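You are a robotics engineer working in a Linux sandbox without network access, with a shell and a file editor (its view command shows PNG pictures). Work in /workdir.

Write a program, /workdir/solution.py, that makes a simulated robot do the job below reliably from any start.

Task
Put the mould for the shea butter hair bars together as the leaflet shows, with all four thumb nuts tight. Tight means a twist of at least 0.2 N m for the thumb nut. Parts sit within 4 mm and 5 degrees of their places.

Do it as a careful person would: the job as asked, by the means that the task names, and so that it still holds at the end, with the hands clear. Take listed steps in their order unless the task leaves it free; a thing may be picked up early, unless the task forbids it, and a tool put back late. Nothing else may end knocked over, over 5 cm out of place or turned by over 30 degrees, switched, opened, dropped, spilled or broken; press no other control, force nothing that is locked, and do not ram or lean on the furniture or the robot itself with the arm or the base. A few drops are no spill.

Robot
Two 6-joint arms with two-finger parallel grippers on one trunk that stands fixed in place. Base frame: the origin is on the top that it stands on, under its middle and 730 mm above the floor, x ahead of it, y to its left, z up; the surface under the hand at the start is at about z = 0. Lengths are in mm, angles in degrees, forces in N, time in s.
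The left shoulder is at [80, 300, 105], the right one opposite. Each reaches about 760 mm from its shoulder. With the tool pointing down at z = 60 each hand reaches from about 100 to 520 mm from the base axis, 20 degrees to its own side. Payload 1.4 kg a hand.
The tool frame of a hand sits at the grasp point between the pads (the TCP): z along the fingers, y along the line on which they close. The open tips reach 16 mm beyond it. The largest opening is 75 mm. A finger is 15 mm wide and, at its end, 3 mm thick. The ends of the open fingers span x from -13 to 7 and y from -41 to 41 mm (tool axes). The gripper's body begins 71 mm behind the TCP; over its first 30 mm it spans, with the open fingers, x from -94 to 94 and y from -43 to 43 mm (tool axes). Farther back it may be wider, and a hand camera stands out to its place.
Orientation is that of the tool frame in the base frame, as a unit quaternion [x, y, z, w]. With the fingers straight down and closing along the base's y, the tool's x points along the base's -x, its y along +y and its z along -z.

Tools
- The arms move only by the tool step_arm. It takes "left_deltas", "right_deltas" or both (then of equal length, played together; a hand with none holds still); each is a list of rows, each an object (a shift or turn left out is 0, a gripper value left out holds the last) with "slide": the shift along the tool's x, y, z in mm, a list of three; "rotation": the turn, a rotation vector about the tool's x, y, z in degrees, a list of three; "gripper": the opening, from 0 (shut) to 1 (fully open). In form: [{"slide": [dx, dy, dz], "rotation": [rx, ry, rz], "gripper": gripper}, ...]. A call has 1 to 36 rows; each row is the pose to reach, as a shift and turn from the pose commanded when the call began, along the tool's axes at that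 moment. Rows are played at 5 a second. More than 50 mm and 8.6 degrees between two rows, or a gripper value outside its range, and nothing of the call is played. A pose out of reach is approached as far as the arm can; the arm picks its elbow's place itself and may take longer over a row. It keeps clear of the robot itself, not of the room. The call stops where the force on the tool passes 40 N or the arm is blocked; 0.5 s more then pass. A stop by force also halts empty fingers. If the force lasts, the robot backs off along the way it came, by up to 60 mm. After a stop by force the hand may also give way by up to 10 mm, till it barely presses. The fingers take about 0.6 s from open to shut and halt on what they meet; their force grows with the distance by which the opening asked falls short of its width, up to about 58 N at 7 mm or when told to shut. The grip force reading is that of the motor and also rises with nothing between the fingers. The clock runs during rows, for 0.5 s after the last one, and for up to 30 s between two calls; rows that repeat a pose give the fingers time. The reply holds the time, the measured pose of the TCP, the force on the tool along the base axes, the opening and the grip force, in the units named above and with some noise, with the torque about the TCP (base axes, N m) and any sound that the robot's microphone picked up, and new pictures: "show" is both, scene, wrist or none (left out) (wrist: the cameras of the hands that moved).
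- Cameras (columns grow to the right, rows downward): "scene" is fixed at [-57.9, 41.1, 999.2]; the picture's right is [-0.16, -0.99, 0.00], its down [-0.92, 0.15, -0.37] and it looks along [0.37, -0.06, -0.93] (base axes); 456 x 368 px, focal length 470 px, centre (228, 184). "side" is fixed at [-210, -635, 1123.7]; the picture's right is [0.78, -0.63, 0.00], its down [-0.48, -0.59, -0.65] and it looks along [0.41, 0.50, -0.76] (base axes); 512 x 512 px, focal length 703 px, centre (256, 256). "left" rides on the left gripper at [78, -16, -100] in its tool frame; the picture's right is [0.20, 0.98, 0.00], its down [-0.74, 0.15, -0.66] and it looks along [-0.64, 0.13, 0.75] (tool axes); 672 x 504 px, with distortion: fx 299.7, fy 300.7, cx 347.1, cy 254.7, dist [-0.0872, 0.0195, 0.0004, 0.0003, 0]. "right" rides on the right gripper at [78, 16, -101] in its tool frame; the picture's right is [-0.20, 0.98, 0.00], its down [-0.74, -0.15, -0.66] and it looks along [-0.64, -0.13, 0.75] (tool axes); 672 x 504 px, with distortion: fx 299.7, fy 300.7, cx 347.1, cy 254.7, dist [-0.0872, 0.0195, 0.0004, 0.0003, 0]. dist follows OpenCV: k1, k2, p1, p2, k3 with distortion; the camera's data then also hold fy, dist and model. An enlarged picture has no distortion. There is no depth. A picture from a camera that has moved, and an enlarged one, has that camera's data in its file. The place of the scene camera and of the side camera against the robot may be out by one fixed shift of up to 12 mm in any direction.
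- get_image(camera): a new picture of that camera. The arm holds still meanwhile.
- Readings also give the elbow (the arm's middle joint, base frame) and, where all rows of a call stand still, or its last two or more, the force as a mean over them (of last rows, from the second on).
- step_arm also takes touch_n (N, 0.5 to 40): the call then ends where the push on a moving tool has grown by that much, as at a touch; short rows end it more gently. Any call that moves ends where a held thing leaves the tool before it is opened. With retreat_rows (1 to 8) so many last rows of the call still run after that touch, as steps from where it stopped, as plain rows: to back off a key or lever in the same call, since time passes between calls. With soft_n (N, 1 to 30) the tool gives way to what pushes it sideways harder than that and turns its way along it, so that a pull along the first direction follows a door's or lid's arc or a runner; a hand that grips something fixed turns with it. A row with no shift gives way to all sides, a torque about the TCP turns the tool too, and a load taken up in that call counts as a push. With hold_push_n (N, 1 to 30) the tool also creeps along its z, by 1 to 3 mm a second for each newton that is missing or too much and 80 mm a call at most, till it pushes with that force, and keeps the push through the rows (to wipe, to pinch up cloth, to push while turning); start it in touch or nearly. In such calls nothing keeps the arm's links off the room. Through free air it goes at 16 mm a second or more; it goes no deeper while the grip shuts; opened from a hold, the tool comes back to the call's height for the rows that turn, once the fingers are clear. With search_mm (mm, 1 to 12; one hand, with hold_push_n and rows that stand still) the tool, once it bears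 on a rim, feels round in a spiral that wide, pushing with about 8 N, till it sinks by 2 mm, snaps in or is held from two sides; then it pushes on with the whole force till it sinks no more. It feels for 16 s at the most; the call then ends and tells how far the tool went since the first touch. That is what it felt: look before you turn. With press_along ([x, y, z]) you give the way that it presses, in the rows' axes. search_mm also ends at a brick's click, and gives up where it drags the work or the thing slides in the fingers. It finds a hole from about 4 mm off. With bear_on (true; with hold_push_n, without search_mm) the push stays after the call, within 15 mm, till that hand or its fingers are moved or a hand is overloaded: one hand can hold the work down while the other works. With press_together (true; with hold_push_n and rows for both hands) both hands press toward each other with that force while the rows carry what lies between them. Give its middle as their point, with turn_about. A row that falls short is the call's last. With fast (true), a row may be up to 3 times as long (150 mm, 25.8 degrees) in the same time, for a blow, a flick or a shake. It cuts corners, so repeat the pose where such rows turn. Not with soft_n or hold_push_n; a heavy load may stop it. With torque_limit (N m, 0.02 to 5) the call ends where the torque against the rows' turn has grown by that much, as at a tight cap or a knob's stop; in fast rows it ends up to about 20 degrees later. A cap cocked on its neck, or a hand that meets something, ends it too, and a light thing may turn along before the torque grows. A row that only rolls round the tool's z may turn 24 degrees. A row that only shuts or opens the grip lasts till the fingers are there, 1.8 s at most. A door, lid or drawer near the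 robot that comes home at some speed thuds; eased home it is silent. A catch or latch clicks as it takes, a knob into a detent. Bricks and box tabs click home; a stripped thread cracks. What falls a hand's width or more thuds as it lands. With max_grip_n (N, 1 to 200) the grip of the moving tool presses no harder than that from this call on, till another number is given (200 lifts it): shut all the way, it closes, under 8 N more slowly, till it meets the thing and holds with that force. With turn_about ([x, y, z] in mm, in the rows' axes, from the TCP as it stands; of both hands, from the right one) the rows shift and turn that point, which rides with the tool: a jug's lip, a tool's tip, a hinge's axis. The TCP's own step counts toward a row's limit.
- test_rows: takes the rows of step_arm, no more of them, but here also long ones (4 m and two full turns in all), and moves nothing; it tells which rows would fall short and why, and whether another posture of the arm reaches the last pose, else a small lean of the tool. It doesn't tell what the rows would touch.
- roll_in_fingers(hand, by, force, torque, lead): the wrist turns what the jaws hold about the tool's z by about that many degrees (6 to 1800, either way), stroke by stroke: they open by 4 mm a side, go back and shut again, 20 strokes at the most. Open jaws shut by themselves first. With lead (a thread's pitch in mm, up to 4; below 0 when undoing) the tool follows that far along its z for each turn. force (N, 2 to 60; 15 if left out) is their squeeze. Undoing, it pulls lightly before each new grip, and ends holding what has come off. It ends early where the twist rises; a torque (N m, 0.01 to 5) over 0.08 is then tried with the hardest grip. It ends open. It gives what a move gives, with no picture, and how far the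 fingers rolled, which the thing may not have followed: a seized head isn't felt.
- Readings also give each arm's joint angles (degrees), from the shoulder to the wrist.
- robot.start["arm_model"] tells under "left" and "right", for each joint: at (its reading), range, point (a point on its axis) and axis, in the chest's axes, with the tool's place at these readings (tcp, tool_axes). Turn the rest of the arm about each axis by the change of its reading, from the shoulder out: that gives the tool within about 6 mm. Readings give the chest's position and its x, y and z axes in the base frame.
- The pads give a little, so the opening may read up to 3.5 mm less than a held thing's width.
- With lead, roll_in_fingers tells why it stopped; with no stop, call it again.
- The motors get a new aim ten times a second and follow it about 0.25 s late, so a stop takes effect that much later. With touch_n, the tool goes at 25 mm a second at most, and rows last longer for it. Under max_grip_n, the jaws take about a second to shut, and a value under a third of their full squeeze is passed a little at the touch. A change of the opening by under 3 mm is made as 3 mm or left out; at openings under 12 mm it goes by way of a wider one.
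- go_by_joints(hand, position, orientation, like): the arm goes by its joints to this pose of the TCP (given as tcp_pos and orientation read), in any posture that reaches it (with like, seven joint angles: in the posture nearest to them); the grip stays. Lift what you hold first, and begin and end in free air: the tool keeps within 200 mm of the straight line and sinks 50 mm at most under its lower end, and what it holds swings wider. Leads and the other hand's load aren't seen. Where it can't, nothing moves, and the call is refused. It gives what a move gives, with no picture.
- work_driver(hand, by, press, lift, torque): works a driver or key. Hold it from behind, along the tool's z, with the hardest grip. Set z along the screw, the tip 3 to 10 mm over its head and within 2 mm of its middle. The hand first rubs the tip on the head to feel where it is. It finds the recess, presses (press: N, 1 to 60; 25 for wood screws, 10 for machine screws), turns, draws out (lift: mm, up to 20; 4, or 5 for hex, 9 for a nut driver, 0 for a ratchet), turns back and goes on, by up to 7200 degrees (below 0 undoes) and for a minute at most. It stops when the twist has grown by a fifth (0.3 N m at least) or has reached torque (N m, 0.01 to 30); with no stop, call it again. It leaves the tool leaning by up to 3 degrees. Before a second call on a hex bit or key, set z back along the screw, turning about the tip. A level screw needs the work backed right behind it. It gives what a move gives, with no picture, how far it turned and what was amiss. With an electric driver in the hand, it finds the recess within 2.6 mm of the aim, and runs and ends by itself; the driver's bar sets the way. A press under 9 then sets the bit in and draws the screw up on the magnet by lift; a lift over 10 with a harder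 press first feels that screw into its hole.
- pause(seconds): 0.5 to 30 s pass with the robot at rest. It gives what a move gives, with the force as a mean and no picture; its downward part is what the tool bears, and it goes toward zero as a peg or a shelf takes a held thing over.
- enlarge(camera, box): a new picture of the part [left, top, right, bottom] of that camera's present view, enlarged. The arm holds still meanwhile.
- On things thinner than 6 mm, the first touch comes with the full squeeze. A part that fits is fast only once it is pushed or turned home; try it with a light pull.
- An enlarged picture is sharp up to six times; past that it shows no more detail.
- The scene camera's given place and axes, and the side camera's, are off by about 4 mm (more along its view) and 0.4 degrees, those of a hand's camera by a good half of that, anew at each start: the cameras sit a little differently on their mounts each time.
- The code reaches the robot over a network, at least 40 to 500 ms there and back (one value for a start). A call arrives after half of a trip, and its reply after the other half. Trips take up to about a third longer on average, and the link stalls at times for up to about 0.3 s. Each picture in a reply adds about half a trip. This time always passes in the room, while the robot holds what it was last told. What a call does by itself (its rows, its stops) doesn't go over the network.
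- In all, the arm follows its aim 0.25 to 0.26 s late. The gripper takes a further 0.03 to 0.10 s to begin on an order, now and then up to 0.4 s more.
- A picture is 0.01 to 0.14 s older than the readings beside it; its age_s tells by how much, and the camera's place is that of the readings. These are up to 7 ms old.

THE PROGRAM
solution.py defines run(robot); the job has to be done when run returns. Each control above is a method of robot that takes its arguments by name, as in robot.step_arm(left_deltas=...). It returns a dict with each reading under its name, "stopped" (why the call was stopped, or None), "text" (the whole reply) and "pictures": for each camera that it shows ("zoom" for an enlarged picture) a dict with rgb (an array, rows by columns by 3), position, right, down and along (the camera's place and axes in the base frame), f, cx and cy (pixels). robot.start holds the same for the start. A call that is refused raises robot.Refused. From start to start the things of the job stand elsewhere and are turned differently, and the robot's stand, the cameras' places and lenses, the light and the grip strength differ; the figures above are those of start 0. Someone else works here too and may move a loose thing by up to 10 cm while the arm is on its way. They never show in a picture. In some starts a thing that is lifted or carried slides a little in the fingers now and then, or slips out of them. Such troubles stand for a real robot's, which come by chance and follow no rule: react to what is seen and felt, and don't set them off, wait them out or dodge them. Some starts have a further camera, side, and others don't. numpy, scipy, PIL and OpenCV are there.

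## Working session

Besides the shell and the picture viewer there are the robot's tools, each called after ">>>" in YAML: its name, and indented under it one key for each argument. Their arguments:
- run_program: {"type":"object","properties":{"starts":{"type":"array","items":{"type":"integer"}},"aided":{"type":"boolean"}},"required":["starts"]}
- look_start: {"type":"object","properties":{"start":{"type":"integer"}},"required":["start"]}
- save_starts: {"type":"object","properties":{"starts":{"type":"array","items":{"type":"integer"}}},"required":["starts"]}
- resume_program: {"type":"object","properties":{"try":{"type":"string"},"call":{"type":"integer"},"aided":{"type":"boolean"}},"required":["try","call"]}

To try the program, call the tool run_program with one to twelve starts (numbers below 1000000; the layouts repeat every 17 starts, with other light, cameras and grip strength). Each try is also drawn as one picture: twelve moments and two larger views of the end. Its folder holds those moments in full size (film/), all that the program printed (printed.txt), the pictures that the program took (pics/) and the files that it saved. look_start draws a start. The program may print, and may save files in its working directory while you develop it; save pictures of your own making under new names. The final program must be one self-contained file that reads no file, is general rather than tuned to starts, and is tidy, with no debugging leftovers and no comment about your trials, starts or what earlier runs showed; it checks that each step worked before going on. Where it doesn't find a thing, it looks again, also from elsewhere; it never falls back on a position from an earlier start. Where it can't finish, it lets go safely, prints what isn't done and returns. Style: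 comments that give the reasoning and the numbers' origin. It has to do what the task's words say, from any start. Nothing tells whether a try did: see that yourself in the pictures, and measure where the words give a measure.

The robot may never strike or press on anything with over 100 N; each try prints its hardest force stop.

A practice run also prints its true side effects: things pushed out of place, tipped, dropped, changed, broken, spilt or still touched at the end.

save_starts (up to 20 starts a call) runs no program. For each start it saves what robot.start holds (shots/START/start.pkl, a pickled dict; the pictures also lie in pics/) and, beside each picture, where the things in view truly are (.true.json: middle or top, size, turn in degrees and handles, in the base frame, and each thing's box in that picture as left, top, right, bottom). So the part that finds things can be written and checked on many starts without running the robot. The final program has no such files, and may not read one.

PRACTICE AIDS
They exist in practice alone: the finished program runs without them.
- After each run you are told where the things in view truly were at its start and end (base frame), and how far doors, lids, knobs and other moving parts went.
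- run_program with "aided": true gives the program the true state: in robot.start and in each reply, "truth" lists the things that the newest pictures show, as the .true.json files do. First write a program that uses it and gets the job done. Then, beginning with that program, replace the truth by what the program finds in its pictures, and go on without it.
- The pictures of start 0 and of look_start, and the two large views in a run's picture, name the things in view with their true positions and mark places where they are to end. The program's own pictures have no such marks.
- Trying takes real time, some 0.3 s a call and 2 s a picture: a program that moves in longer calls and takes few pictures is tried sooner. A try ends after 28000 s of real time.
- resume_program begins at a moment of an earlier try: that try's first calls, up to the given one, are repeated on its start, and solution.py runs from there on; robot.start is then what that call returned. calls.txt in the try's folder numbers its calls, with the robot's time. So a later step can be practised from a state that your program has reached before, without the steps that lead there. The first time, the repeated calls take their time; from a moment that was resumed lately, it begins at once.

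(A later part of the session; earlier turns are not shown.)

View /workdir/v/scenes0.png

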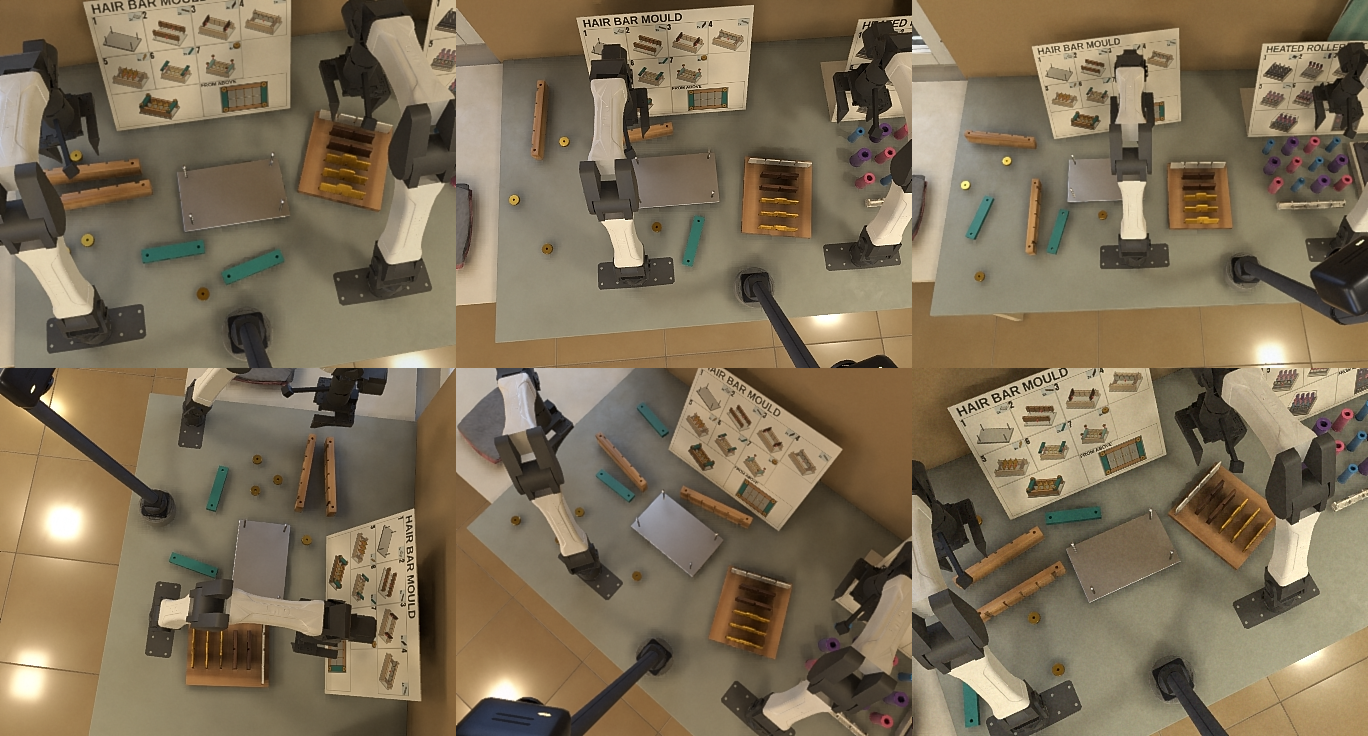

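View /workdir/v/scenes1.png

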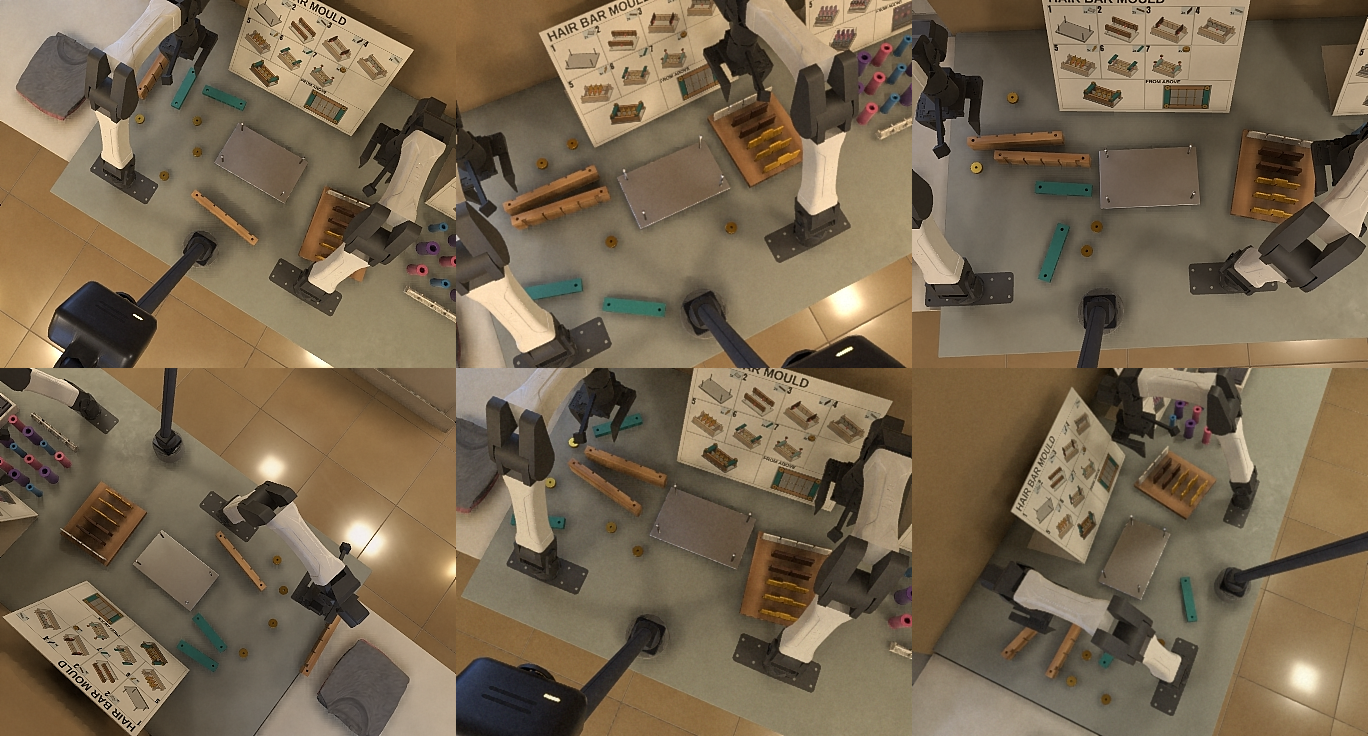

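View /workdir/v/scenes2.png

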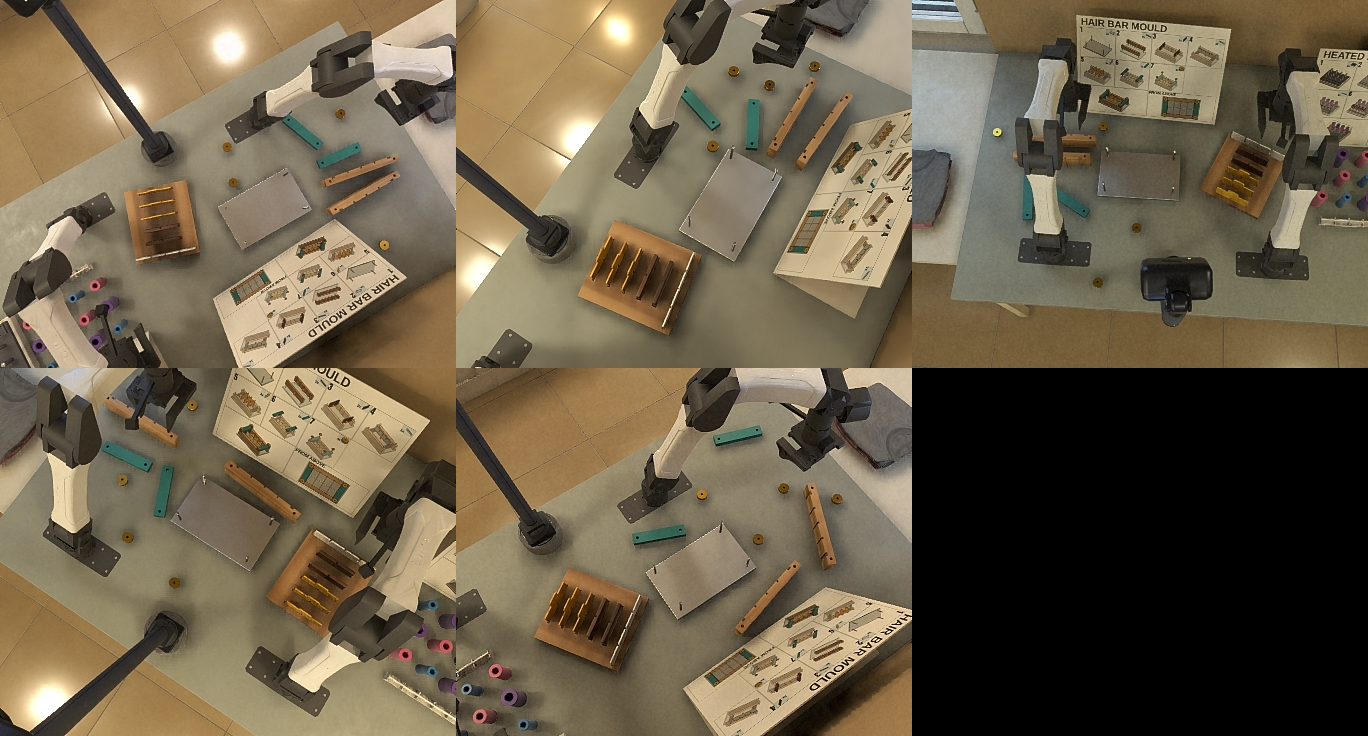

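```bash
cd /workdir; python3 -c "
import json,glob,pickle,numpy as np
for i in range(17):
    s=pickle.load(open(f'shots/{i}/start.pkl','rb'))
    print('== start',i,list(s['pictures']), 'L',s['left_tcp_pos'],s['left_orientation'],'R',s['right_tcp_pos'],s['right_orientation'], 'chest', s['chest position'])
    print('   scene',s['pictures']['scene']['position'],s['pictures']['scene']['f'], 'Lbase',s['arm_model']['left']['point'][0],'Rbase',s['arm_model']['right']['point'][0], 'wrist f',s['pictures']['left']['f'],s['pictures']['left']['rgb'].shape)
    th={}
    for f in glob.glob(f'shots/{i}/pics/*.true.json'):
        for t in json.load(open(f))['things']:
            th[(t['name'],tuple(t['centre']))]=t
    for k in sorted(th):
        t=th[k]
        if 'roller' in t['name'] : continue
        print('     ',t['name'],t['centre'],t['size'],t['yaw'],t['tilt'], [x for x in t if x not in ('name','centre','size','yaw','tilt','foot_top_z','box')])
" > v/truth.txt; head -130 v/truth.txt; grep -A1 '==' v/truth.txt
```

```text
== start 0 ['scene', 'right', 'left', 'side'] L [399.5, 291.4, 115.8] [-0.003, 1.0, -0.011, 0.001] R [400.5, -292.9, 122.5] [0.004, 1.0, 0.009, -0.002] chest [0.0, 0.0, 105.0]
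   scene [-57.9  41.1 999.2] 469.5 Lbase [60.0, 300.0, -40.9] Rbase [60.0, -300.0, -40.9] wrist f 299.7 (504, 672, 3)
      clamp bar [133.0, -36.0, 7.0] [134.0, 28.0, 14.0] 103.0 0 []
      clamp bar [192.0, 126.0, 7.0] [134.0, 28.0, 14.0] -89.0 0 []
      cross divider [262.0, -256.0, 35.0] [96.0, 3.0, 60.0] -114.0 0 []
      cross divider [295.0, -271.0, 35.0] [96.0, 3.0, 60.0] -114.0 0 []
      cross divider [328.0, -285.0, 35.0] [96.0, 3.0, 60.0] -114.0 0 []
      long divider [427.0, -329.0, 27.0] [166.0, 3.0, 44.0] -114.0 0 []
      long mould wall [338.0, 268.0, 23.0] [222.0, 20.0, 45.0] 92.0 0 []
      long mould wall [398.0, 288.0, 23.0] [222.0, 20.0, 45.0] 88.0 0 []
      mould end wall [361.0, -300.0, 28.0] [96.0, 8.0, 45.0] -114.0 0 []
      mould end wall [394.0, -314.0, 28.0] [96.0, 8.0, 45.0] -114.0 0 []
      slotted block [345.0, -293.0, 8.0] [212.0, 184.0, 16.0] -24.0 0 []
      thumb nut [92.0, 75.0, 8.0] [27.0, 27.0, 15.0] -82.0 0 []
      thumb nut [225.0, 357.0, 8.0] [27.0, 27.0, 15.0] 3.0 0 []
      thumb nut [244.0, 305.0, 8.0] [27.0, 27.0, 15.0] 145.0 0 []
      thumb nut [450.0, 322.0, 8.0] [27.0, 27.0, 15.0] -56.0 0 []
== start 1 ['scene', 'right', 'left', 'side'] L [401.0, 292.8, 115.7] [-0.004, 1.0, -0.008, 0.004] R [399.0, -292.9, 123.1] [0.004, 1.0, 0.01, -0.004] chest [-0.0, -0.1, 104.9]
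   scene [  17.   183.6 1106.8] 416.1 Lbase [60.0, 300.0, -40.9] Rbase [60.0, -300.0, -40.9] wrist f 299.7 (504, 672, 3)
      clamp bar [132.0, 143.0, 7.0] [134.0, 28.0, 14.0] 160.0 0 []
      clamp bar [242.0, 380.0, 7.0] [134.0, 28.0, 14.0] 37.0 0 []
      cross divider [144.0, -80.0, 35.0] [96.0, 3.0, 60.0] -99.0 0 []
      cross divider [180.0, -86.0, 35.0] [96.0, 3.0, 60.0] -99.0 0 []
      cross divider [216.0, -92.0, 35.0] [96.0, 3.0, 60.0] -99.0 0 []
      long divider [322.0, -109.0, 27.0] [166.0, 3.0, 44.0] -99.0 0 []
      long mould wall [436.0, 286.0, 23.0] [222.0, 20.0, 45.0] 97.0 0 []
      long mould wall [503.0, 545.0, 23.0] [222.0, 20.0, 45.0] 175.0 0 []
      mould end wall [251.0, -97.0, 28.0] [96.0, 8.0, 45.0] -99.0 0 []
      mould end wall [287.0, -103.0, 28.0] [96.0, 8.0, 45.0] -99.0 0 []
      thumb nut [141.0, 529.0, 8.0] [27.0, 27.0, 15.0] -178.0 0 []
      thumb nut [176.0, 237.0, 8.0] [27.0, 27.0, 15.0] 81.0 0 []
      thumb nut [280.0, 618.0, 8.0] [27.0, 27.0, 15.0] -147.0 0 []
      thumb nut [437.0, 481.0, 8.0] [27.0, 27.0, 15.0] 97.0 0 []
== start 2 ['scene', 'right', 'left', 'side'] L [399.7, 292.0, 114.8] [-0.003, 1.0, -0.01, 0.002] R [400.2, -292.4, 121.6] [0.004, 1.0, 0.009, -0.004] chest [0.0, 0.2, 105.1]
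   scene [-208.3  284.9 1160.2] 404.4 Lbase [60.0, 300.0, -40.9] Rbase [60.0, -300.0, -40.9] wrist f 299.7 (504, 672, 3)
      clamp bar [141.0, 522.0, 7.0] [134.0, 28.0, 14.0] 165.0 0 []
      clamp bar [192.0, 757.0, 7.0] [134.0, 28.0, 14.0] 161.0 0 []
      cross divider [149.0, 102.0, 35.0] [96.0, 3.0, 60.0] -92.0 0 []
      cross divider [185.0, 101.0, 35.0] [96.0, 3.0, 60.0] -92.0 0 []
      cross divider [221.0, 100.0, 35.0] [96.0, 3.0, 60.0] -92.0 0 []
      long divider [329.0, 97.0, 27.0] [166.0, 3.0, 44.0] -92.0 0 []
      long mould wall [185.0, 592.0, 23.0] [222.0, 20.0, 45.0] -1.0 0 []
      long mould wall [446.0, 715.0, 23.0] [222.0, 20.0, 45.0] 81.0 0 []
      mould end wall [257.0, 99.0, 28.0] [96.0, 8.0, 45.0] -92.0 0 []
      mould end wall [293.0, 98.0, 28.0] [96.0, 8.0, 45.0] -92.0 0 []
      thumb nut [16.0, 736.0, 8.0] [27.0, 27.0, 15.0] -3.0 0 []
      thumb nut [185.0, 391.0, 8.0] [27.0, 27.0, 15.0] -126.0 0 []
      thumb nut [296.0, 812.0, 8.0] [27.0, 27.0, 15.0] -65.0 0 []
      thumb nut [374.0, 693.0, 8.0] [27.0, 27.0, 15.0] 116.0 0 []
== start 3 ['scene', 'right', 'left', 'side'] L [399.1, 291.7, 115.4] [-0.003, 1.0, -0.011, 0.001] R [399.2, -293.0, 122.7] [0.002, 1.0, 0.008, -0.003] chest [-0.1, -0.1, 105.0]
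   scene [ 250.9 -426.9 1358.4] 505.5 Lbase [60.0, 300.0, -40.9] Rbase [60.0, -300.0, -40.9] wrist f 299.7 (504, 672, 3)
      clamp bar [121.0, -146.0, 7.0] [134.0, 28.0, 14.0] 167.0 0 []
      clamp bar [157.0, 83.0, 7.0] [134.0, 28.0, 14.0] 81.0 0 []
      cross divider [152.0, -368.0, 35.0] [96.0, 3.0, 60.0] -85.0 0 []
      cross divider [188.0, -365.0, 35.0] [96.0, 3.0, 60.0] -85.0 0 []
      cross divider [224.0, -361.0, 35.0] [96.0, 3.0, 60.0] -85.0 0 []
      leaflet [584.0, -223.0, 133.0] [420.0, 193.0, 265.0] -86.0 0 []
      long divider [332.0, -351.0, 27.0] [166.0, 3.0, 44.0] -85.0 0 []
      long mould wall [399.0, 153.0, 23.0] [222.0, 20.0, 45.0] -95.0 0 []
      long mould wall [469.0, 149.0, 23.0] [222.0, 20.0, 45.0] -84.0 0 []
      mould end wall [260.0, -358.0, 28.0] [96.0, 8.0, 45.0] -85.0 0 []
      mould end wall [296.0, -355.0, 28.0] [96.0, 8.0, 45.0] -85.0 0 []
      slotted block [242.0, -360.0, 8.0] [212.0, 184.0, 16.0] 5.0 0 []
      thumb nut [260.0, 183.0, 8.0] [27.0, 27.0, 15.0] -11.0 0 []
      thumb nut [265.0, 88.0, 8.0] [27.0, 27.0, 15.0] 133.0 0 []
      thumb nut [324.0, 128.0, 8.0] [27.0, 27.0, 15.0] -89.0 0 []
      thumb nut [420.0, -39.0, 8.0] [27.0, 27.0, 15.0] -169.0 0 []
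== start 4 ['scene', 'right', 'left', 'side'] L [222.9, 615.2, 107.8] [-0.011, 1.0, -0.003, -0.003] R [400.0, -293.3, 122.6] [0.005, 1.0, 0.008, -0.002] chest [-0.1, -0.1, 105.0]
   scene [  35.7  -52.  1082.6] 385.5 Lbase [60.0, 300.0, -40.9] Rbase [60.0, -300.0, -40.9] wrist f 299.7 (504, 672, 3)
      clamp bar [296.0, 420.0, 7.0] [134.0, 28.0, 14.0] -89.0 0 []
      clamp bar [539.0, 485.0, 7.0] [134.0, 28.0, 14.0] 79.0 0 []
      cross divider [179.0, -156.0, 35.0] [96.0, 3.0, 60.0] -67.0 0 []
      cross divider [213.0, -142.0, 35.0] [96.0, 3.0, 60.0] -67.0 0 []
      cross divider [246.0, -128.0, 35.0] [96.0, 3.0, 60.0] -67.0 0 []
      long divider [345.0, -85.0, 27.0] [166.0, 3.0, 44.0] -67.0 0 []
      long mould wall [362.0, 452.0, 23.0] [222.0, 20.0, 45.0] 81.0 0 []
      long mould wall [431.0, 143.0, 23.0] [222.0, 20.0, 45.0] -76.0 0 []
      mould end wall [279.0, -114.0, 28.0] [96.0, 8.0, 45.0] -67.0 0 []
      mould end wall [312.0, -99.0, 28.0] [96.0, 8.0, 45.0] -67.0 0 []
      thumb nut [26.0, 564.0, 8.0] [27.0, 27.0, 15.0] -157.0 0 []
      thumb nut [67.0, 424.0, 8.0] [27.0, 27.0, 15.0] -21.0 0 []
      thumb nut [131.0, 184.0, 8.0] [27.0, 27.0, 15.0] -83.0 0 []
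      thumb nut [165.0, 441.0, 8.0] [27.0, 27.0, 15.0] -130.0 0 []
== start 5 ['scene', 'right', 'left', 'side'] L [400.1, 292.2, 117.9] [-0.002, 1.0, -0.011, 0.002] R [398.8, -292.8, 122.4] [0.005, 1.0, 0.01, -0.005] chest [0.0, -0.0, 105.1]
   scene [  13.8   67.5 1042.9] 451.2 Lbase [60.0, 300.0, -40.9] Rbase [60.0, -300.0, -40.9] wrist f 299.7 (504, 672, 3)
      clamp bar [156.0, 408.0, 7.0] [134.0, 28.0, 14.0] -15.0 0 []
      clamp bar [444.0, 48.0, 7.0] [134.0, 28.0, 14.0] 72.0 0 []
      cross divider [208.0, -324.0, 35.0] [96.0, 3.0, 60.0] -66.0 0 []
      cross divider [241.0, -310.0, 35.0] [96.0, 3.0, 60.0] -66.0 0 []
      cross divider [274.0, -295.0, 35.0] [96.0, 3.0, 60.0] -66.0 0 []
      long divider [373.0, -252.0, 27.0] [166.0, 3.0, 44.0] -66.0 0 []
      long mould wall [316.0, 227.0, 23.0] [222.0, 20.0, 45.0] -82.0 0 []
      long mould wall [413.0, 242.0, 23.0] [222.0, 20.0, 45.0] 99.0 0 []
      mould end wall [307.0, -281.0, 28.0] [96.0, 8.0, 45.0] -66.0 0 []
      mould end wall [340.0, -267.0, 28.0] [96.0, 8.0, 45.0] -66.0 0 []
      slotted block [290.0, -288.0, 8.0] [212.0, 184.0, 16.0] 24.0 0 []
      thumb nut [123.0, 216.0, 8.0] [27.0, 27.0, 15.0] -127.0 0 []
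      thumb nut [252.0, 223.0, 8.0] [27.0, 27.0, 15.0] -149.0 0 []
      thumb nut [400.0, 445.0, 8.0] [27.0, 27.0, 15.0] 96.0 0 []
      thumb nut [529.0, 265.0, 8.0] [27.0, 27.0, 15.0] 145.0 0 []
== start 6 ['scene', 'right', 'left', 'side'] L [399.6, 291.6, 115.6] [-0.004, 1.0, -0.011, 0.002] R [399.9, -293.7, 122.7] [0.004, 1.0, 0.008, -0.003] chest [0.1, -0.2, 105.1]
   scene [  12.8  -78.4 1132.7] 392.7 Lbase [60.0, 300.0, -40.9] Rbase [60.0, -300.0, -40.9] wrist f 299.7 (504, 672, 3)
      clamp bar [384.0, 293.0, 7.0] [134.0, 28.0, 14.0] 5.0 0 []
      clamp bar [418.0, 175.0, 7.0] [134.0, 28.0, 14.0] 97.0 0 []
      cross divider [153.0, -329.0, 35.0] [96.0, 3.0, 60.0] -82.0 0 []
      cross divider [189.0, -324.0, 35.0] [96.0, 3.0, 60.0] -82.0 0 []
      cross divider [224.0, -319.0, 35.0] [96.0, 3.0, 60.0] -82.0 0 []
      long divider [331.0, -305.0, 27.0] [166.0, 3.0, 44.0] -82.0 0 []
      long mould wall [108.0, -11.0, 23.0] [222.0, 20.0, 45.0] 82.0 0 []
      long mould wall [401.0, 394.0, 23.0] [222.0, 20.0, 45.0] 2.0 0 []
      mould end wall [260.0, -315.0, 28.0] [96.0, 8.0, 45.0] -82.0 0 []
      mould end wall [296.0, -310.0, 28.0] [96.0, 8.0, 45.0] -82.0 0 []
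      slotted block [242.0, -317.0, 8.0] [212.0, 184.0, 16.0] 8.0 0 []
      thumb nut [124.0, 200.0, 8.0] [27.0, 27.0, 15.0] 157.0 0 []
      thumb nut [232.0, 355.0, 8.0] [27.0, 27.0, 15.0] 41.0 0 []
      thumb nut [233.0, 156.0, 8.0] [27.0, 27.0, 15.0] -163.0 0 []
      thumb nut [314.0, 206.0, 8.0] [27.0, 27.0, 15.0] -114.0 0 []
== start 7 ['scene', 'right', 'left', 'side'] L [401.0, 293.0, 115.9] [-0.004, 1.0, -0.009, 0.004] R [398.9, -292.8, 122.5] [0.003, 1.0, 0.008, -0.006] chest [0.1, 0.0, 105.0]
   scene [-43.6  63.2 974. ] 429.2 Lbase [60.0, 300.0, -40.9] Rbase [60.0, -300.0, -40.9] wrist f 299.7 (504, 672, 3)
      clamp bar [78.0, 128.0, 7.0] [134.0, 28.0, 14.0] -121.0 0 []
      clamp bar [190.0, 277.0, 7.0] [134.0, 28.0, 14.0] -106.0 0 []
      cross divider [233.0, -322.0, 35.0] [96.0, 3.0, 60.0] -88.0 0 []
      cross divider [269.0, -320.0, 35.0] [96.0, 3.0, 60.0] -88.0 0 []
      cross divider [305.0, -319.0, 35.0] [96.0, 3.0, 60.0] -88.0 0 []
      leaflet [581.0, -137.0, 133.0] [420.0, 193.0, 265.0] -87.0 0 []
      long divider [413.0, -315.0, 27.0] [166.0, 3.0, 44.0] -88.0 0 []
      long mould wall [351.0, 190.0, 23.0] [222.0, 20.0, 45.0] -96.0 0 []
      long mould wall [401.0, 195.0, 23.0] [222.0, 20.0, 45.0] 90.0 0 []
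      mould end wall [341.0, -318.0, 28.0] [96.0, 8.0, 45.0] -88.0 0 []
      mould end wall [377.0, -316.0, 28.0] [96.0, 8.0, 45.0] -88.0 0 []
== start 0 ['scene', 'right', 'left', 'side'] L [399.5, 291.4, 115.8] [-0.003, 1.0, -0.011, 0.001] R [400.5, -292.9, 122.5] [0.004, 1.0, 0.009, -0.002] chest [0.0, 0.0, 105.0]
   scene [-57.9  41.1 999.2] 469.5 Lbase [60.0, 300.0, -40.9] Rbase [60.0, -300.0, -40.9] wrist f 299.7 (504, 672, 3)
--
== start 1 ['scene', 'right', 'left', 'side'] L [401.0, 292.8, 115.7] [-0.004, 1.0, -0.008, 0.004] R [399.0, -292.9, 123.1] [0.004, 1.0, 0.01, -0.004] chest [-0.0, -0.1, 104.9]
   scene [  17.   183.6 1106.8] 416.1 Lbase [60.0, 300.0, -40.9] Rbase [60.0, -300.0, -40.9] wrist f 299.7 (504, 672, 3)
--
== start 2 ['scene', 'right', 'left', 'side'] L [399.7, 292.0, 114.8] [-0.003, 1.0, -0.01, 0.002] R [400.2, -292.4, 121.6] [0.004, 1.0, 0.009, -0.004] chest [0.0, 0.2, 105.1]
   scene [-208.3  284.9 1160.2] 404.4 Lbase [60.0, 300.0, -40.9] Rbase [60.0, -300.0, -40.9] wrist f 299.7 (504, 672, 3)
--
== start 3 ['scene', 'right', 'left', 'side'] L [399.1, 291.7, 115.4] [-0.003, 1.0, -0.011, 0.001] R [399.2, -293.0, 122.7] [0.002, 1.0, 0.008, -0.003] chest [-0.1, -0.1, 105.0]
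   scene [ 250.9 -426.9 1358.4] 505.5 Lbase [60.0, 300.0, -40.9] Rbase [60.0, -300.0, -40.9] wrist f 299.7 (504, 672, 3)
--
== start 4 ['scene', 'right', 'left', 'side'] L [222.9, 615.2, 107.8] [-0.011, 1.0, -0.003, -0.003] R [400.0, -293.3, 122.6] [0.005, 1.0, 0.008, -0.002] chest [-0.1, -0.1, 105.0]
   scene [  35.7  -52.  1082.6] 385.5 Lbase [60.0, 300.0, -40.9] Rbase [60.0, -300.0, -40.9] wrist f 299.7 (504, 672, 3)
--
== start 5 ['scene', 'right', 'left', 'side'] L [400.1, 292.2, 117.9] [-0.002, 1.0, -0.011, 0.002] R [398.8, -292.8, 122.4] [0.005, 1.0, 0.01, -0.005] chest [0.0, -0.0, 105.1]
   scene [  13.8   67.5 1042.9] 451.2 Lbase [60.0, 300.0, -40.9] Rbase [60.0, -300.0, -40.9] wrist f 299.7 (504, 672, 3)
--
== start 6 ['scene', 'right', 'left', 'side'] L [399.6, 291.6, 115.6] [-0.004, 1.0, -0.011, 0.002] R [399.9, -293.7, 122.7] [0.004, 1.0, 0.008, -0.003] chest [0.1, -0.2, 105.1]
   scene [  12.8  -78.4 1132.7] 392.7 Lbase [60.0, 300.0, -40.9] Rbase [60.0, -300.0, -40.9] wrist f 299.7 (504, 672, 3)
--
== start 7 ['scene', 'right', 'left', 'side'] L [401.0, 293.0, 115.9] [-0.004, 1.0, -0.009, 0.004] R [398.9, -292.8, 122.5] [0.003, 1.0, 0.008, -0.006] chest [0.1, 0.0, 105.0]
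   scene [-43.6  63.2 974. ] 429.2 Lbase [60.0, 300.0, -40.9] Rbase [60.0, -300.0, -40.9] wrist f 299.7 (504, 672, 3)
--
== start 8 ['scene', 'right', 'left', 'side'] L [398.4, 291.9, 120.1] [-0.005, 1.0, -0.011, -0.001] R [229.0, -499.2, 125.8] [0.007, 1.0, 0.008, -0.009] chest [-0.1, 0.0, 104.8]
   scene [  50.7  -95.2 1046.9] 446.9 Lbase [60.0, 300.0, -40.9] Rbase [60.0, -300.0, -40.9] wrist f 299.7 (504, 672, 3)
--
== start 9 ['scene', 'right', 'left', 'side'] L [85.3, 643.3, 109.5] [-0.011, 1.0, -0.009, -0.002] R [399.9, -293.8, 123.0] [0.004, 1.0, 0.008, -0.003] chest [-0.1, -0.0, 105.0]
   scene [ 332.2  505.1 1163.2] 373.3 Lbase [60.0, 300.0, -40.9] Rbase [60.0, -300.0, -40.9] wrist f 299.7 (504, 672, 3)
--
== start 10 ['scene', 'right', 'left', 'side'] L [399.0, 292.2, 114.7] [-0.004, 1.0, -0.011, 0.0] R [398.9, -292.3, 121.9] [0.003, 1.0, 0.01, -0.006] chest [-0.0, 0.0, 105.0]
   scene [ -19.4 -106.7 1004.7] 412.5 Lbase [60.0, 300.0, -40.9] Rbase [60.0, -300.0, -40.9] wrist f 299.7 (504, 672, 3)
--
== start 11 ['scene', 'right', 'left', 'side'] L [398.7, 292.1, 116.2] [-0.003, 1.0, -0.011, 0.0] R [399.7, -292.6, 123.0] [0.004, 1.0, 0.011, -0.003] chest [0.1, 0.1, 105.2]
   scene [ 127.   389.8 1037.7] 356.0 Lbase [60.0, 300.0, -40.9] Rbase [60.0, -300.0, -40.9] wrist f 299.7 (504, 672, 3)
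--
== start 12 ['scene', 'right', 'left', 'side'] L [188.4, 629.1, 108.8] [-0.008, 1.0, -0.004, -0.003] R [400.3, -293.6, 122.5] [0.003, 1.0, 0.008, -0.002] chest [0.1, 0.0, 105.1]
   scene [ 276.8   85.4 1102.5] 375.1 Lbase [60.0, 300.0, -40.9] Rbase [60.0, -300.0, -40.9] wrist f 299.7 (504, 672, 3)
--
== start 13 ['scene', 'right', 'left', 'side'] L [188.1, 629.7, 108.4] [-0.011, 1.0, -0.002, -0.002] R [398.9, -293.8, 122.4] [0.004, 1.0, 0.008, -0.004] chest [-0.1, -0.2, 105.1]
   scene [ 402.3  -97.7 1098.7] 505.5 Lbase [60.0, 300.0, -40.9] Rbase [60.0, -300.0, -40.9] wrist f 299.7 (504, 672, 3)
--
== start 14 ['scene', 'right', 'left', 'side'] L [399.0, 293.2, 115.2] [-0.004, 1.0, -0.01, 0.001] R [399.8, -293.2, 122.1] [0.003, 1.0, 0.009, -0.004] chest [-0.0, 0.2, 105.0]
   scene [-263.5   47.4 1375.3] 505.5 Lbase [60.0, 300.0, -40.9] Rbase [60.0, -300.0, -40.9] wrist f 299.7 (504, 672, 3)
--
== start 15 ['scene', 'right', 'left', 'side'] L [399.0, 292.2, 105.7] [-0.003, 1.0, -0.009, -0.001] R [400.1, -293.0, 122.1] [0.004, 1.0, 0.01, -0.003] chest [0.0, -0.0, 105.0]
   scene [  85.3 -117.7 1021.5] 417.0 Lbase [60.0, 300.0, -40.9] Rbase [60.0, -300.0, -40.9] wrist f 299.7 (504, 672, 3)
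--
== start 16 ['scene', 'right', 'left', 'side'] L [188.9, 630.9, 107.6] [-0.008, 1.0, 0.0, -0.002] R [400.5, -293.0, 122.9] [0.005, 1.0, 0.01, -0.002] chest [0.1, 0.3, 105.2]
   scene [ 570.8   47.2 1086.9] 459.2 Lbase [60.0, 300.0, -40.9] Rbase [60.0, -300.0, -40.9] wrist f 299.7 (504, 672, 3)
```

```bash
cd /workdir; cat > solution.py <<'E'
import numpy as np
def run(robot):
    print([a for a in dir(robot) if not a.startswith('_')])
    s=robot.start
    print(s.keys())
    for box in [(80,0,300,135),(85,5,165,65),(140,0,220,55),(190,0,290,50),(100,45,180,100),(170,40,250,90),(125,80,200,130),(200,72,290,122),(170,145,300,240),(295,105,400,215),(40,145,160,215),(130,230,290,310)]:
        r=robot.enlarge(camera='scene',box=list(box))
        print(r['text'], {k:(v if k!='rgb' else v.shape) for k,v in r['pictures']['zoom'].items()})
    for box in [(260,70,490,300),(190,230,330,370),(310,320,470,470),(140,150,260,260)]:
        r=robot.enlarge(camera='side',box=list(box))
    r=robot.enlarge(camera='left',box=[130,0,580,250])
    print(r['text'], {k:(v if k!='rgb' else v.shape) for k,v in r['pictures']['zoom'].items()})
    r=robot.enlarge(camera='right',box=[150,0,450,250])
    r=robot.get_image(camera='right')
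    print(r.keys(), r['text'])
E
```

```text
(no output)
```

>>> run_program:
  starts: [0]
  aided: true

```text
start 0: the program ran to its end; ended at 9 s after 19 calls; force stops 0; side effects: none; picture: runs/002_start0/film.png
truly, at the start (base frame, mm): long mould wall middle [338.0, 268.0, 23.0], turned 92.0 degrees; mould end wall middle [361.0, -300.0, 28.0], turned -114.0 degrees; clamp bar middle [133.0, -36.0, 7.0], turned 103.0 degrees; long mould wall middle [398.0, 288.0, 23.0], turned 88.0 degrees; mould end wall middle [394.0, -314.0, 28.0], turned -114.0 degrees; clamp bar middle [192.0, 126.0, 7.0], turned -89.0 degrees; long divider middle [427.0, -329.0, 27.0], turned -114.0 degrees; cross divider middle [262.0, -256.0, 35.0], turned -114.0 degrees; cross divider middle [295.0, -271.0, 35.0], turned -114.0 degrees; cross divider middle [328.0, -285.0, 35.0], turned -114.0 degrees; thumb nut middle [92.0, 75.0, 8.0], turned -82.0 degrees; thumb nut middle [225.0, 357.0, 8.0], turned 3.0 degrees; thumb nut middle [450.0, 322.0, 8.0], turned -56.0 degrees; thumb nut middle [244.0, 305.0, 8.0], turned 145.0 degrees; slotted block middle [345.0, -293.0, 8.0], turned -24.0 degrees; small hair roller middle [385.0, -531.0, 31.0], turned -180.0 degrees
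truly, at the end (base frame, mm): long mould wall middle [338.0, 268.0, 23.0], turned 92.0 degrees; mould end wall middle [361.0, -300.0, 28.0], turned -114.0 degrees; clamp bar middle [133.0, -36.0, 7.0], turned 103.0 degrees; long mould wall middle [398.0, 288.0, 23.0], turned 88.0 degrees; mould end wall middle [394.0, -314.0, 28.0], turned -114.0 degrees; clamp bar middle [192.0, 126.0, 7.0], turned -89.0 degrees; long divider middle [427.0, -329.0, 27.0], turned -114.0 degrees; cross divider middle [262.0, -256.0, 35.0], turned -114.0 degrees; cross divider middle [295.0, -271.0, 35.0], turned -114.0 degrees; cross divider middle [328.0, -285.0, 35.0], turned -114.0 degrees; thumb nut middle [92.0, 75.0, 8.0], turned -82.0 degrees; thumb nut middle [225.0, 357.0, 8.0], turned 3.0 degrees; thumb nut middle [450.0, 322.0, 8.0], turned -56.0 degrees; thumb nut middle [244.0, 305.0, 8.0], turned 145.0 degrees; slotted block middle [345.0, -293.0, 8.0], turned -24.0 degrees; small hair roller middle [385.0, -531.0, 31.0], turned -180.0 degrees
'age_s': 0.11, 'rgb': (368, 456, 3)}
5.70 times; it has an f, cx and cy of its own {'position': array([-57.9,  41.1, 999.2]), 'right': array([-0.1587, -0.9873,  0.    ]), 'down': array([-0.9163,  0.1473, -0.3724]), 'along': array([ 0.3676, -0.0591, -0.9281]), 'f': 2675.9, 'cx': 330.6, 'cy': 862.3, 'age_s': 0.093, 'rgb': (368, 456, 3)}
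6.08 times; it has an f, cx and cy of its own {'position': array([-57.9,  41.1, 999.2]), 'right': array([-0.1587, -0.9873,  0.    ]), 'down': array([-0.9163,  0.1473, -0.3724]), 'along': array([ 0.3676, -0.0591, -0.9281]), 'f': 2854.3, 'cx': 626.2, 'cy': 664.3, 'age_s': 0.11, 'rgb': (368, 456, 3)}
5.07 times; it has an f, cx and cy of its own {'position': array([-57.9,  41.1, 999.2]), 'right': array([-0.1587, -0.9873,  0.    ]), 'down': array([-0.9163,  0.1473, -0.3724]), 'along': array([ 0.3676, -0.0591, -0.9281]), 'f': 2378.6, 'cx': 141.9, 'cy': 624.8, 'age_s': 0.093, 'rgb': (368, 456, 3)}
3.51 times; it has an f, cx and cy of its own {'position': array([-57.9,  41.1, 999.2]), 'right': array([-0.1587, -0.9873,  0.    ]), 'down': array([-0.9163,  0.1473, -0.3724]), 'along': array([ 0.3676, -0.0591, -0.9281]), 'f': 1646.7, 'cx': 203.4, 'cy': 154.2, 'age_s': 0.109, 'rgb': (368, 456, 3)}
3.35 times; it has an f, cx and cy of its own {'position': array([-57.9,  41.1, 999.2]), 'right': array([-0.1587, -0.9873,  0.    ]), 'down': array([-0.9163,  0.1473, -0.3724]), 'along': array([ 0.3676, -0.0591, -0.9281]), 'f': 1570.5, 'cx': -171.8, 'cy': 264.3, 'age_s': 0.092, 'rgb': (368, 456, 3)}
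3.80 times; it has an f, cx and cy of its own {'position': array([-57.9,  41.1, 999.2]), 'right': array([-0.1587, -0.9873,  0.    ]), 'down': array([-0.9163,  0.1473, -0.3724]), 'along': array([ 0.3676, -0.0591, -0.9281]), 'f': 1783.9, 'cx': 714.4, 'cy': 199.2, 'age_s': 0.098, 'rgb': (368, 456, 3)}
2.85 times; it has an f, cx and cy of its own {'position': array([-57.9,  41.1, 999.2]), 'right': array([-0.1587, -0.9873,  0.    ]), 'down': array([-0.9163,  0.1473, -0.3724]), 'along': array([ 0.3676, -0.0591, -0.9281]), 'f': 1337.9, 'cx': 279.3, 'cy': -61.1, 'age_s': 0.114, 'rgb': (368, 456, 3)}
1.36 times; it has an f, cx and cy of its own {'position': array([321.6, 276.9, 216.7]), 'right': array([-0.2071,  0.978 , -0.0239]), 'down': array([0.736 , 0.1718, 0.6548]), 'along': array([ 0.6445,  0.118 , -0.7554]), 'f': 407.8, 'cx': 324.0, 'cy': 395.9, 'age_s': 0.118, 'rgb': (506, 672, 3)}
dict_keys(['stopped', 'text', 'taken', 'truth', 'pictures']) taken
```

```bash
cd /workdir; ls -R runs | head -80; cat runs/002_start0/printed.txt | head -5; cat runs/002_start0/calls.txt; sed -n 130,400p v/truth.txt | grep -v -e 'cross div' -e 'end wall' -e 'scene \['
```

```text
runs:
002_start0

runs/002_start0:
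calls.txt
film
film.png
pics
printed.txt
solution.py

runs/002_start0/film:
00_0s.png
01_0s.png
02_0s.png
03_5s.png
04_5s.png
05_5s.png
06_5s.png
07_5s.png
08_5s.png
09_9s.png
10_9s.png
11_9s.png

runs/002_start0/pics:
000_left.json
000_left.png
000_right.json
000_right.png
000_scene.json
000_scene.png
000_side.json
000_side.png
001_zoom.json
001_zoom.png
002_zoom.json
002_zoom.png
003_zoom.json
003_zoom.png
004_zoom.json
004_zoom.png
005_zoom.json
005_zoom.png
006_zoom.json
006_zoom.png
007_zoom.json
007_zoom.png
008_zoom.json
008_zoom.png
009_zoom.json
009_zoom.png
010_zoom.json
010_zoom.png
011_zoom.json
011_zoom.png
012_zoom.json
012_zoom.png
014_zoom.json
014_zoom.png
015_zoom.json
015_zoom.png
016_zoom.json
016_zoom.png
017_zoom.json
017_zoom.png
018_zoom.json
018_zoom.png
019_zoom.json
019_zoom.png
020_right.json
020_right.png
['Refused', 'start']
dict_keys(['stopped', 'text', 'time_s', 'left_tcp_pos', 'left_orientation', 'left_contact_force', 'left_moment', 'left_width', 'left_finger_force', 'left_joint angles', 'left_elbow', 'right_tcp_pos', 'right_orientation', 'right_contact_force', 'right_moment', 'right_width', 'right_finger_force', 'right_joint angles', 'right_elbow', 'chest position', 'chest axes', 'truth', 'pictures', 'arm_model'])
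2.07 times; it has an f, cx and cy of its own {'position': array([-57.9,  41.1, 999.2]), 'right': array([-0.1587, -0.9873,  0.    ]), 'down': array([-0.9163,  0.1473, -0.3724]), 'along': array([ 0.3676, -0.0591, -0.9281]), 'f': 973.0, 'cx': 306.8, 'cy': 381.4, 'age_s': 0.112, 'rgb': (368, 456, 3)}
5.70 times; it has an f, cx and cy of its own {'position': array([-57.9,  41.1, 999.2]), 'right': array([-0.1587, -0.9873,  0.    ]), 'down': array([-0.9163,  0.1473, -0.3724]), 'along': array([ 0.3676, -0.0591, -0.9281]), 'f': 2675.9, 'cx': 815.1, 'cy': 1033.3, 'age_s': 0.095, 'rgb': (368, 456, 3)}
5.70 times; it has an f, cx and cy of its own {'position': array([-57.9,  41.1, 999.2]), 'right': array([-0.1587, -0.9873,  0.    ]), 'down': array([-0.9163,  0.1473, -0.3724]), 'along': array([ 0.3676, -0.0591, -0.9281]), 'f': 2675.9, 'cx': 501.6, 'cy': 1048.8, 'age_s': 0.111, 'rgb': (368, 456, 3)}
1 0.4 s enlarge
2 0.9 s enlarge
3 1.3 s enlarge
4 1.8 s enlarge
5 2.2 s enlarge
6 2.7 s enlarge
7 3.1 s enlarge
8 3.6 s enlarge
9 4.0 s enlarge
10 4.5 s enlarge
11 4.9 s enlarge
12 5.3 s enlarge
13 5.8 s enlarge
14 6.2 s enlarge
15 6.7 s enlarge
16 7.2 s enlarge
17 7.6 s enlarge
18 8.1 s enlarge
19 8.5 s get_image
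      slotted block [323.0, -318.0, 8.0] [212.0, 184.0, 16.0] 2.0 0 []
      thumb nut [144.0, -142.0, 8.0] [27.0, 27.0, 15.0] 21.0 0 []
      thumb nut [232.0, 118.0, 8.0] [27.0, 27.0, 15.0] -175.0 0 []
      thumb nut [484.0, 197.0, 8.0] [27.0, 27.0, 15.0] 144.0 0 []
      thumb nut [502.0, 112.0, 8.0] [27.0, 27.0, 15.0] 90.0 0 []
== start 8 ['scene', 'right', 'left', 'side'] L [398.4, 291.9, 120.1] [-0.005, 1.0, -0.011, -0.001] R [229.0, -499.2, 125.8] [0.007, 1.0, 0.008, -0.009] chest [-0.1, 0.0, 104.8]
      clamp bar [134.0, 106.0, 7.0] [134.0, 28.0, 14.0] -20.0 0 []
      clamp bar [283.0, 83.0, 7.0] [134.0, 28.0, 14.0] 84.0 0 []
      long divider [373.0, -442.0, 27.0] [166.0, 3.0, 44.0] -104.0 0 []
      long mould wall [354.0, 129.0, 23.0] [222.0, 20.0, 45.0] -95.0 0 []
      long mould wall [403.0, 193.0, 23.0] [222.0, 20.0, 45.0] 91.0 0 []
      slotted block [286.0, -420.0, 8.0] [212.0, 184.0, 16.0] -14.0 0 []
      thumb nut [134.0, 31.0, 8.0] [27.0, 27.0, 15.0] 120.0 0 []
      thumb nut [189.0, 7.0, 8.0] [27.0, 27.0, 15.0] 100.0 0 []
      thumb nut [343.0, 291.0, 8.0] [27.0, 27.0, 15.0] 62.0 0 []
      thumb nut [519.0, 208.0, 8.0] [27.0, 27.0, 15.0] 4.0 0 []
== start 9 ['scene', 'right', 'left', 'side'] L [85.3, 643.3, 109.5] [-0.011, 1.0, -0.009, -0.002] R [399.9, -293.8, 123.0] [0.004, 1.0, 0.008, -0.003] chest [-0.1, -0.0, 105.0]
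      clamp bar [384.0, 483.0, 7.0] [134.0, 28.0, 14.0] 79.0 0 []
      clamp bar [459.0, 496.0, 7.0] [134.0, 28.0, 14.0] 96.0 0 []
      long divider [418.0, 10.0, 27.0] [166.0, 3.0, 44.0] -86.0 0 []
      long mould wall [157.0, 422.0, 23.0] [222.0, 20.0, 45.0] -103.0 0 []
      long mould wall [195.0, 760.0, 23.0] [222.0, 20.0, 45.0] 6.0 0 []
      thumb nut [80.0, 508.0, 8.0] [27.0, 27.0, 15.0] 164.0 0 []
      thumb nut [143.0, 581.0, 8.0] [27.0, 27.0, 15.0] -179.0 0 []
      thumb nut [243.0, 615.0, 8.0] [27.0, 27.0, 15.0] 111.0 0 []
      thumb nut [368.0, 599.0, 8.0] [27.0, 27.0, 15.0] 108.0 0 []
== start 10 ['scene', 'right', 'left', 'side'] L [399.0, 292.2, 114.7] [-0.004, 1.0, -0.011, 0.0] R [398.9, -292.3, 121.9] [0.003, 1.0, 0.01, -0.006] chest [-0.0, 0.0, 105.0]
      clamp bar [159.0, 374.0, 7.0] [134.0, 28.0, 14.0] 108.0 0 []
      clamp bar [486.0, 302.0, 7.0] [134.0, 28.0, 14.0] -49.0 0 []
      leaflet [553.0, -93.0, 133.0] [420.0, 193.0, 265.0] -88.0 0 []
      long divider [339.0, -247.0, 27.0] [166.0, 3.0, 44.0] -83.0 0 []
      long mould wall [303.0, 250.0, 23.0] [222.0, 20.0, 45.0] 76.0 0 []
      long mould wall [375.0, 224.0, 23.0] [222.0, 20.0, 45.0] 90.0 0 []
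      slotted block [250.0, -258.0, 8.0] [212.0, 184.0, 16.0] 7.0 0 []
      thumb nut [182.0, 107.0, 8.0] [27.0, 27.0, 15.0] -23.0 0 []
      thumb nut [213.0, 194.0, 8.0] [27.0, 27.0, 15.0] 62.0 0 []
      thumb nut [264.0, 392.0, 8.0] [27.0, 27.0, 15.0] 179.0 0 []
      thumb nut [392.0, 387.0, 8.0] [27.0, 27.0, 15.0] -143.0 0 []
== start 11 ['scene', 'right', 'left', 'side'] L [398.7, 292.1, 116.2] [-0.003, 1.0, -0.011, 0.0] R [399.7, -292.6, 123.0] [0.004, 1.0, 0.011, -0.003] chest [0.1, 0.1, 105.2]
      clamp bar [103.0, 86.0, 7.0] [134.0, 28.0, 14.0] 121.0 0 []
      clamp bar [241.0, 294.0, 7.0] [134.0, 28.0, 14.0] -101.0 0 []
      long divider [374.0, -290.0, 27.0] [166.0, 3.0, 44.0] -103.0 0 []
      long mould wall [364.0, 331.0, 23.0] [222.0, 20.0, 45.0] -92.0 0 []
      long mould wall [472.0, 340.0, 23.0] [222.0, 20.0, 45.0] -107.0 0 []
      slotted block [287.0, -270.0, 8.0] [212.0, 184.0, 16.0] -13.0 0 []
      thumb nut [130.0, 240.0, 8.0] [27.0, 27.0, 15.0] 151.0 0 []
      thumb nut [206.0, 432.0, 8.0] [27.0, 27.0, 15.0] 177.0 0 []
      thumb nut [305.0, 351.0, 8.0] [27.0, 27.0, 15.0] 25.0 0 []
      thumb nut [312.0, 428.0, 8.0] [27.0, 27.0, 15.0] 158.0 0 []
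== start 12 ['scene', 'right', 'left', 'side'] L [188.4, 629.1, 108.8] [-0.008, 1.0, -0.004, -0.003] R [400.3, -293.6, 122.5] [0.003, 1.0, 0.008, -0.002] chest [0.1, 0.0, 105.1]
      clamp bar [162.0, 391.0, 7.0] [134.0, 28.0, 14.0] 20.0 0 []
      clamp bar [275.0, 448.0, 7.0] [134.0, 28.0, 14.0] -96.0 0 []
      long divider [274.0, -126.0, 27.0] [166.0, 3.0, 44.0] -108.0 0 []
      long mould wall [343.0, 471.0, 23.0] [222.0, 20.0, 45.0] -100.0 0 []
      long mould wall [401.0, 445.0, 23.0] [222.0, 20.0, 45.0] 90.0 0 []
      thumb nut [90.0, 175.0, 8.0] [27.0, 27.0, 15.0] 73.0 0 []
      thumb nut [170.0, 516.0, 8.0] [27.0, 27.0, 15.0] -153.0 0 []
      thumb nut [190.0, 138.0, 8.0] [27.0, 27.0, 15.0] -67.0 0 []
      thumb nut [561.0, 425.0, 8.0] [27.0, 27.0, 15.0] 175.0 0 []
== start 13 ['scene', 'right', 'left', 'side'] L [188.1, 629.7, 108.4] [-0.011, 1.0, -0.002, -0.002] R [398.9, -293.8, 122.4] [0.004, 1.0, 0.008, -0.004] chest [-0.1, -0.2, 105.1]
      clamp bar [113.0, 459.0, 7.0] [134.0, 28.0, 14.0] 159.0 0 []
      clamp bar [248.0, 486.0, 7.0] [134.0, 28.0, 14.0] -65.0 0 []
      long divider [300.0, 47.0, 27.0] [166.0, 3.0, 44.0] -82.0 0 []
      long mould wall [324.0, 543.0, 23.0] [222.0, 20.0, 45.0] -90.0 0 []
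      long mould wall [405.0, 548.0, 23.0] [222.0, 20.0, 45.0] -95.0 0 []
      thumb nut [136.0, 594.0, 8.0] [27.0, 27.0, 15.0] -76.0 0 []
      thumb nut [194.0, 383.0, 8.0] [27.0, 27.0, 15.0] 146.0 0 []
      thumb nut [233.0, 603.0, 8.0] [27.0, 27.0, 15.0] -58.0 0 []
      thumb nut [307.0, 711.0, 8.0] [27.0, 27.0, 15.0] 128.0 0 []
== start 14 ['scene', 'right', 'left', 'side'] L [399.0, 293.2, 115.2] [-0.004, 1.0, -0.01, 0.001] R [399.8, -293.2, 122.1] [0.003, 1.0, 0.009, -0.004] chest [-0.0, 0.2, 105.0]
      clamp bar [208.0, 278.0, 7.0] [134.0, 28.0, 14.0] 60.0 0 []
      clamp bar [214.0, 395.0, 7.0] [134.0, 28.0, 14.0] -174.0 0 []
      long divider [407.0, -261.0, 27.0] [166.0, 3.0, 44.0] -115.0 0 []
      long mould wall [334.0, 337.0, 23.0] [222.0, 20.0, 45.0] -88.0 0 []
      long mould wall [394.0, 327.0, 23.0] [222.0, 20.0, 45.0] 92.0 0 []
      slotted block [326.0, -223.0, 8.0] [212.0, 184.0, 16.0] -25.0 0 []
      thumb nut [-18.0, 172.0, 8.0] [27.0, 27.0, 15.0] 94.0 0 []
      thumb nut [142.0, 78.0, 8.0] [27.0, 27.0, 15.0] 176.0 0 []
      thumb nut [413.0, 517.0, 8.0] [27.0, 27.0, 15.0] 178.0 0 []
      thumb nut [455.0, 200.0, 8.0] [27.0, 27.0, 15.0] -2.0 0 []
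== start 15 ['scene', 'right', 'left', 'side'] L [399.0, 292.2, 105.7] [-0.003, 1.0, -0.009, -0.001] R [400.1, -293.0, 122.1] [0.004, 1.0, 0.01, -0.003] chest [0.0, -0.0, 105.0]
      clamp bar [286.0, 205.0, 7.0] [134.0, 28.0, 14.0] -156.0 0 []
      clamp bar [311.0, 337.0, 7.0] [134.0, 28.0, 14.0] -83.0 0 []
      long divider [391.0, -251.0, 27.0] [166.0, 3.0, 44.0] -92.0 0 []
      long mould wall [406.0, 356.0, 23.0] [222.0, 20.0, 45.0] 90.0 0 []
      long mould wall [413.0, -6.0, 23.0] [222.0, 20.0, 45.0] 84.0 0 []
      slotted block [301.0, -248.0, 8.0] [212.0, 184.0, 16.0] -2.0 0 []
      thumb nut [107.0, 51.0, 8.0] [27.0, 27.0, 15.0] 3.0 0 []
      thumb nut [138.0, 212.0, 8.0] [27.0, 27.0, 15.0] 123.0 0 []
      thumb nut [252.0, 308.0, 8.0] [27.0, 27.0, 15.0] -132.0 0 []
      thumb nut [519.0, 274.0, 8.0] [27.0, 27.0, 15.0] -174.0 0 []
== start 16 ['scene', 'right', 'left', 'side'] L [188.9, 630.9, 107.6] [-0.008, 1.0, 0.0, -0.002] R [400.5, -293.0, 122.9] [0.005, 1.0, 0.01, -0.002] chest [0.1, 0.3, 105.2]
      clamp bar [36.0, 588.0, 7.0] [134.0, 28.0, 14.0] -109.0 0 []
      clamp bar [163.0, 246.0, 7.0] [134.0, 28.0, 14.0] -113.0 0 []
      long divider [328.0, 51.0, 27.0] [166.0, 3.0, 44.0] -55.0 0 []
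      long mould wall [374.0, 590.0, 23.0] [222.0, 20.0, 45.0] -26.0 0 []
      long mould wall [450.0, 368.0, 23.0] [222.0, 20.0, 45.0] -77.0 0 []
      thumb nut [132.0, 400.0, 8.0] [27.0, 27.0, 15.0] -141.0 0 []
      thumb nut [237.0, 589.0, 8.0] [27.0, 27.0, 15.0] -10.0 0 []
      thumb nut [315.0, 446.0, 8.0] [27.0, 27.0, 15.0] 153.0 0 []
      thumb nut [340.0, 684.0, 8.0] [27.0, 27.0, 15.0] -118.0 0 []
```

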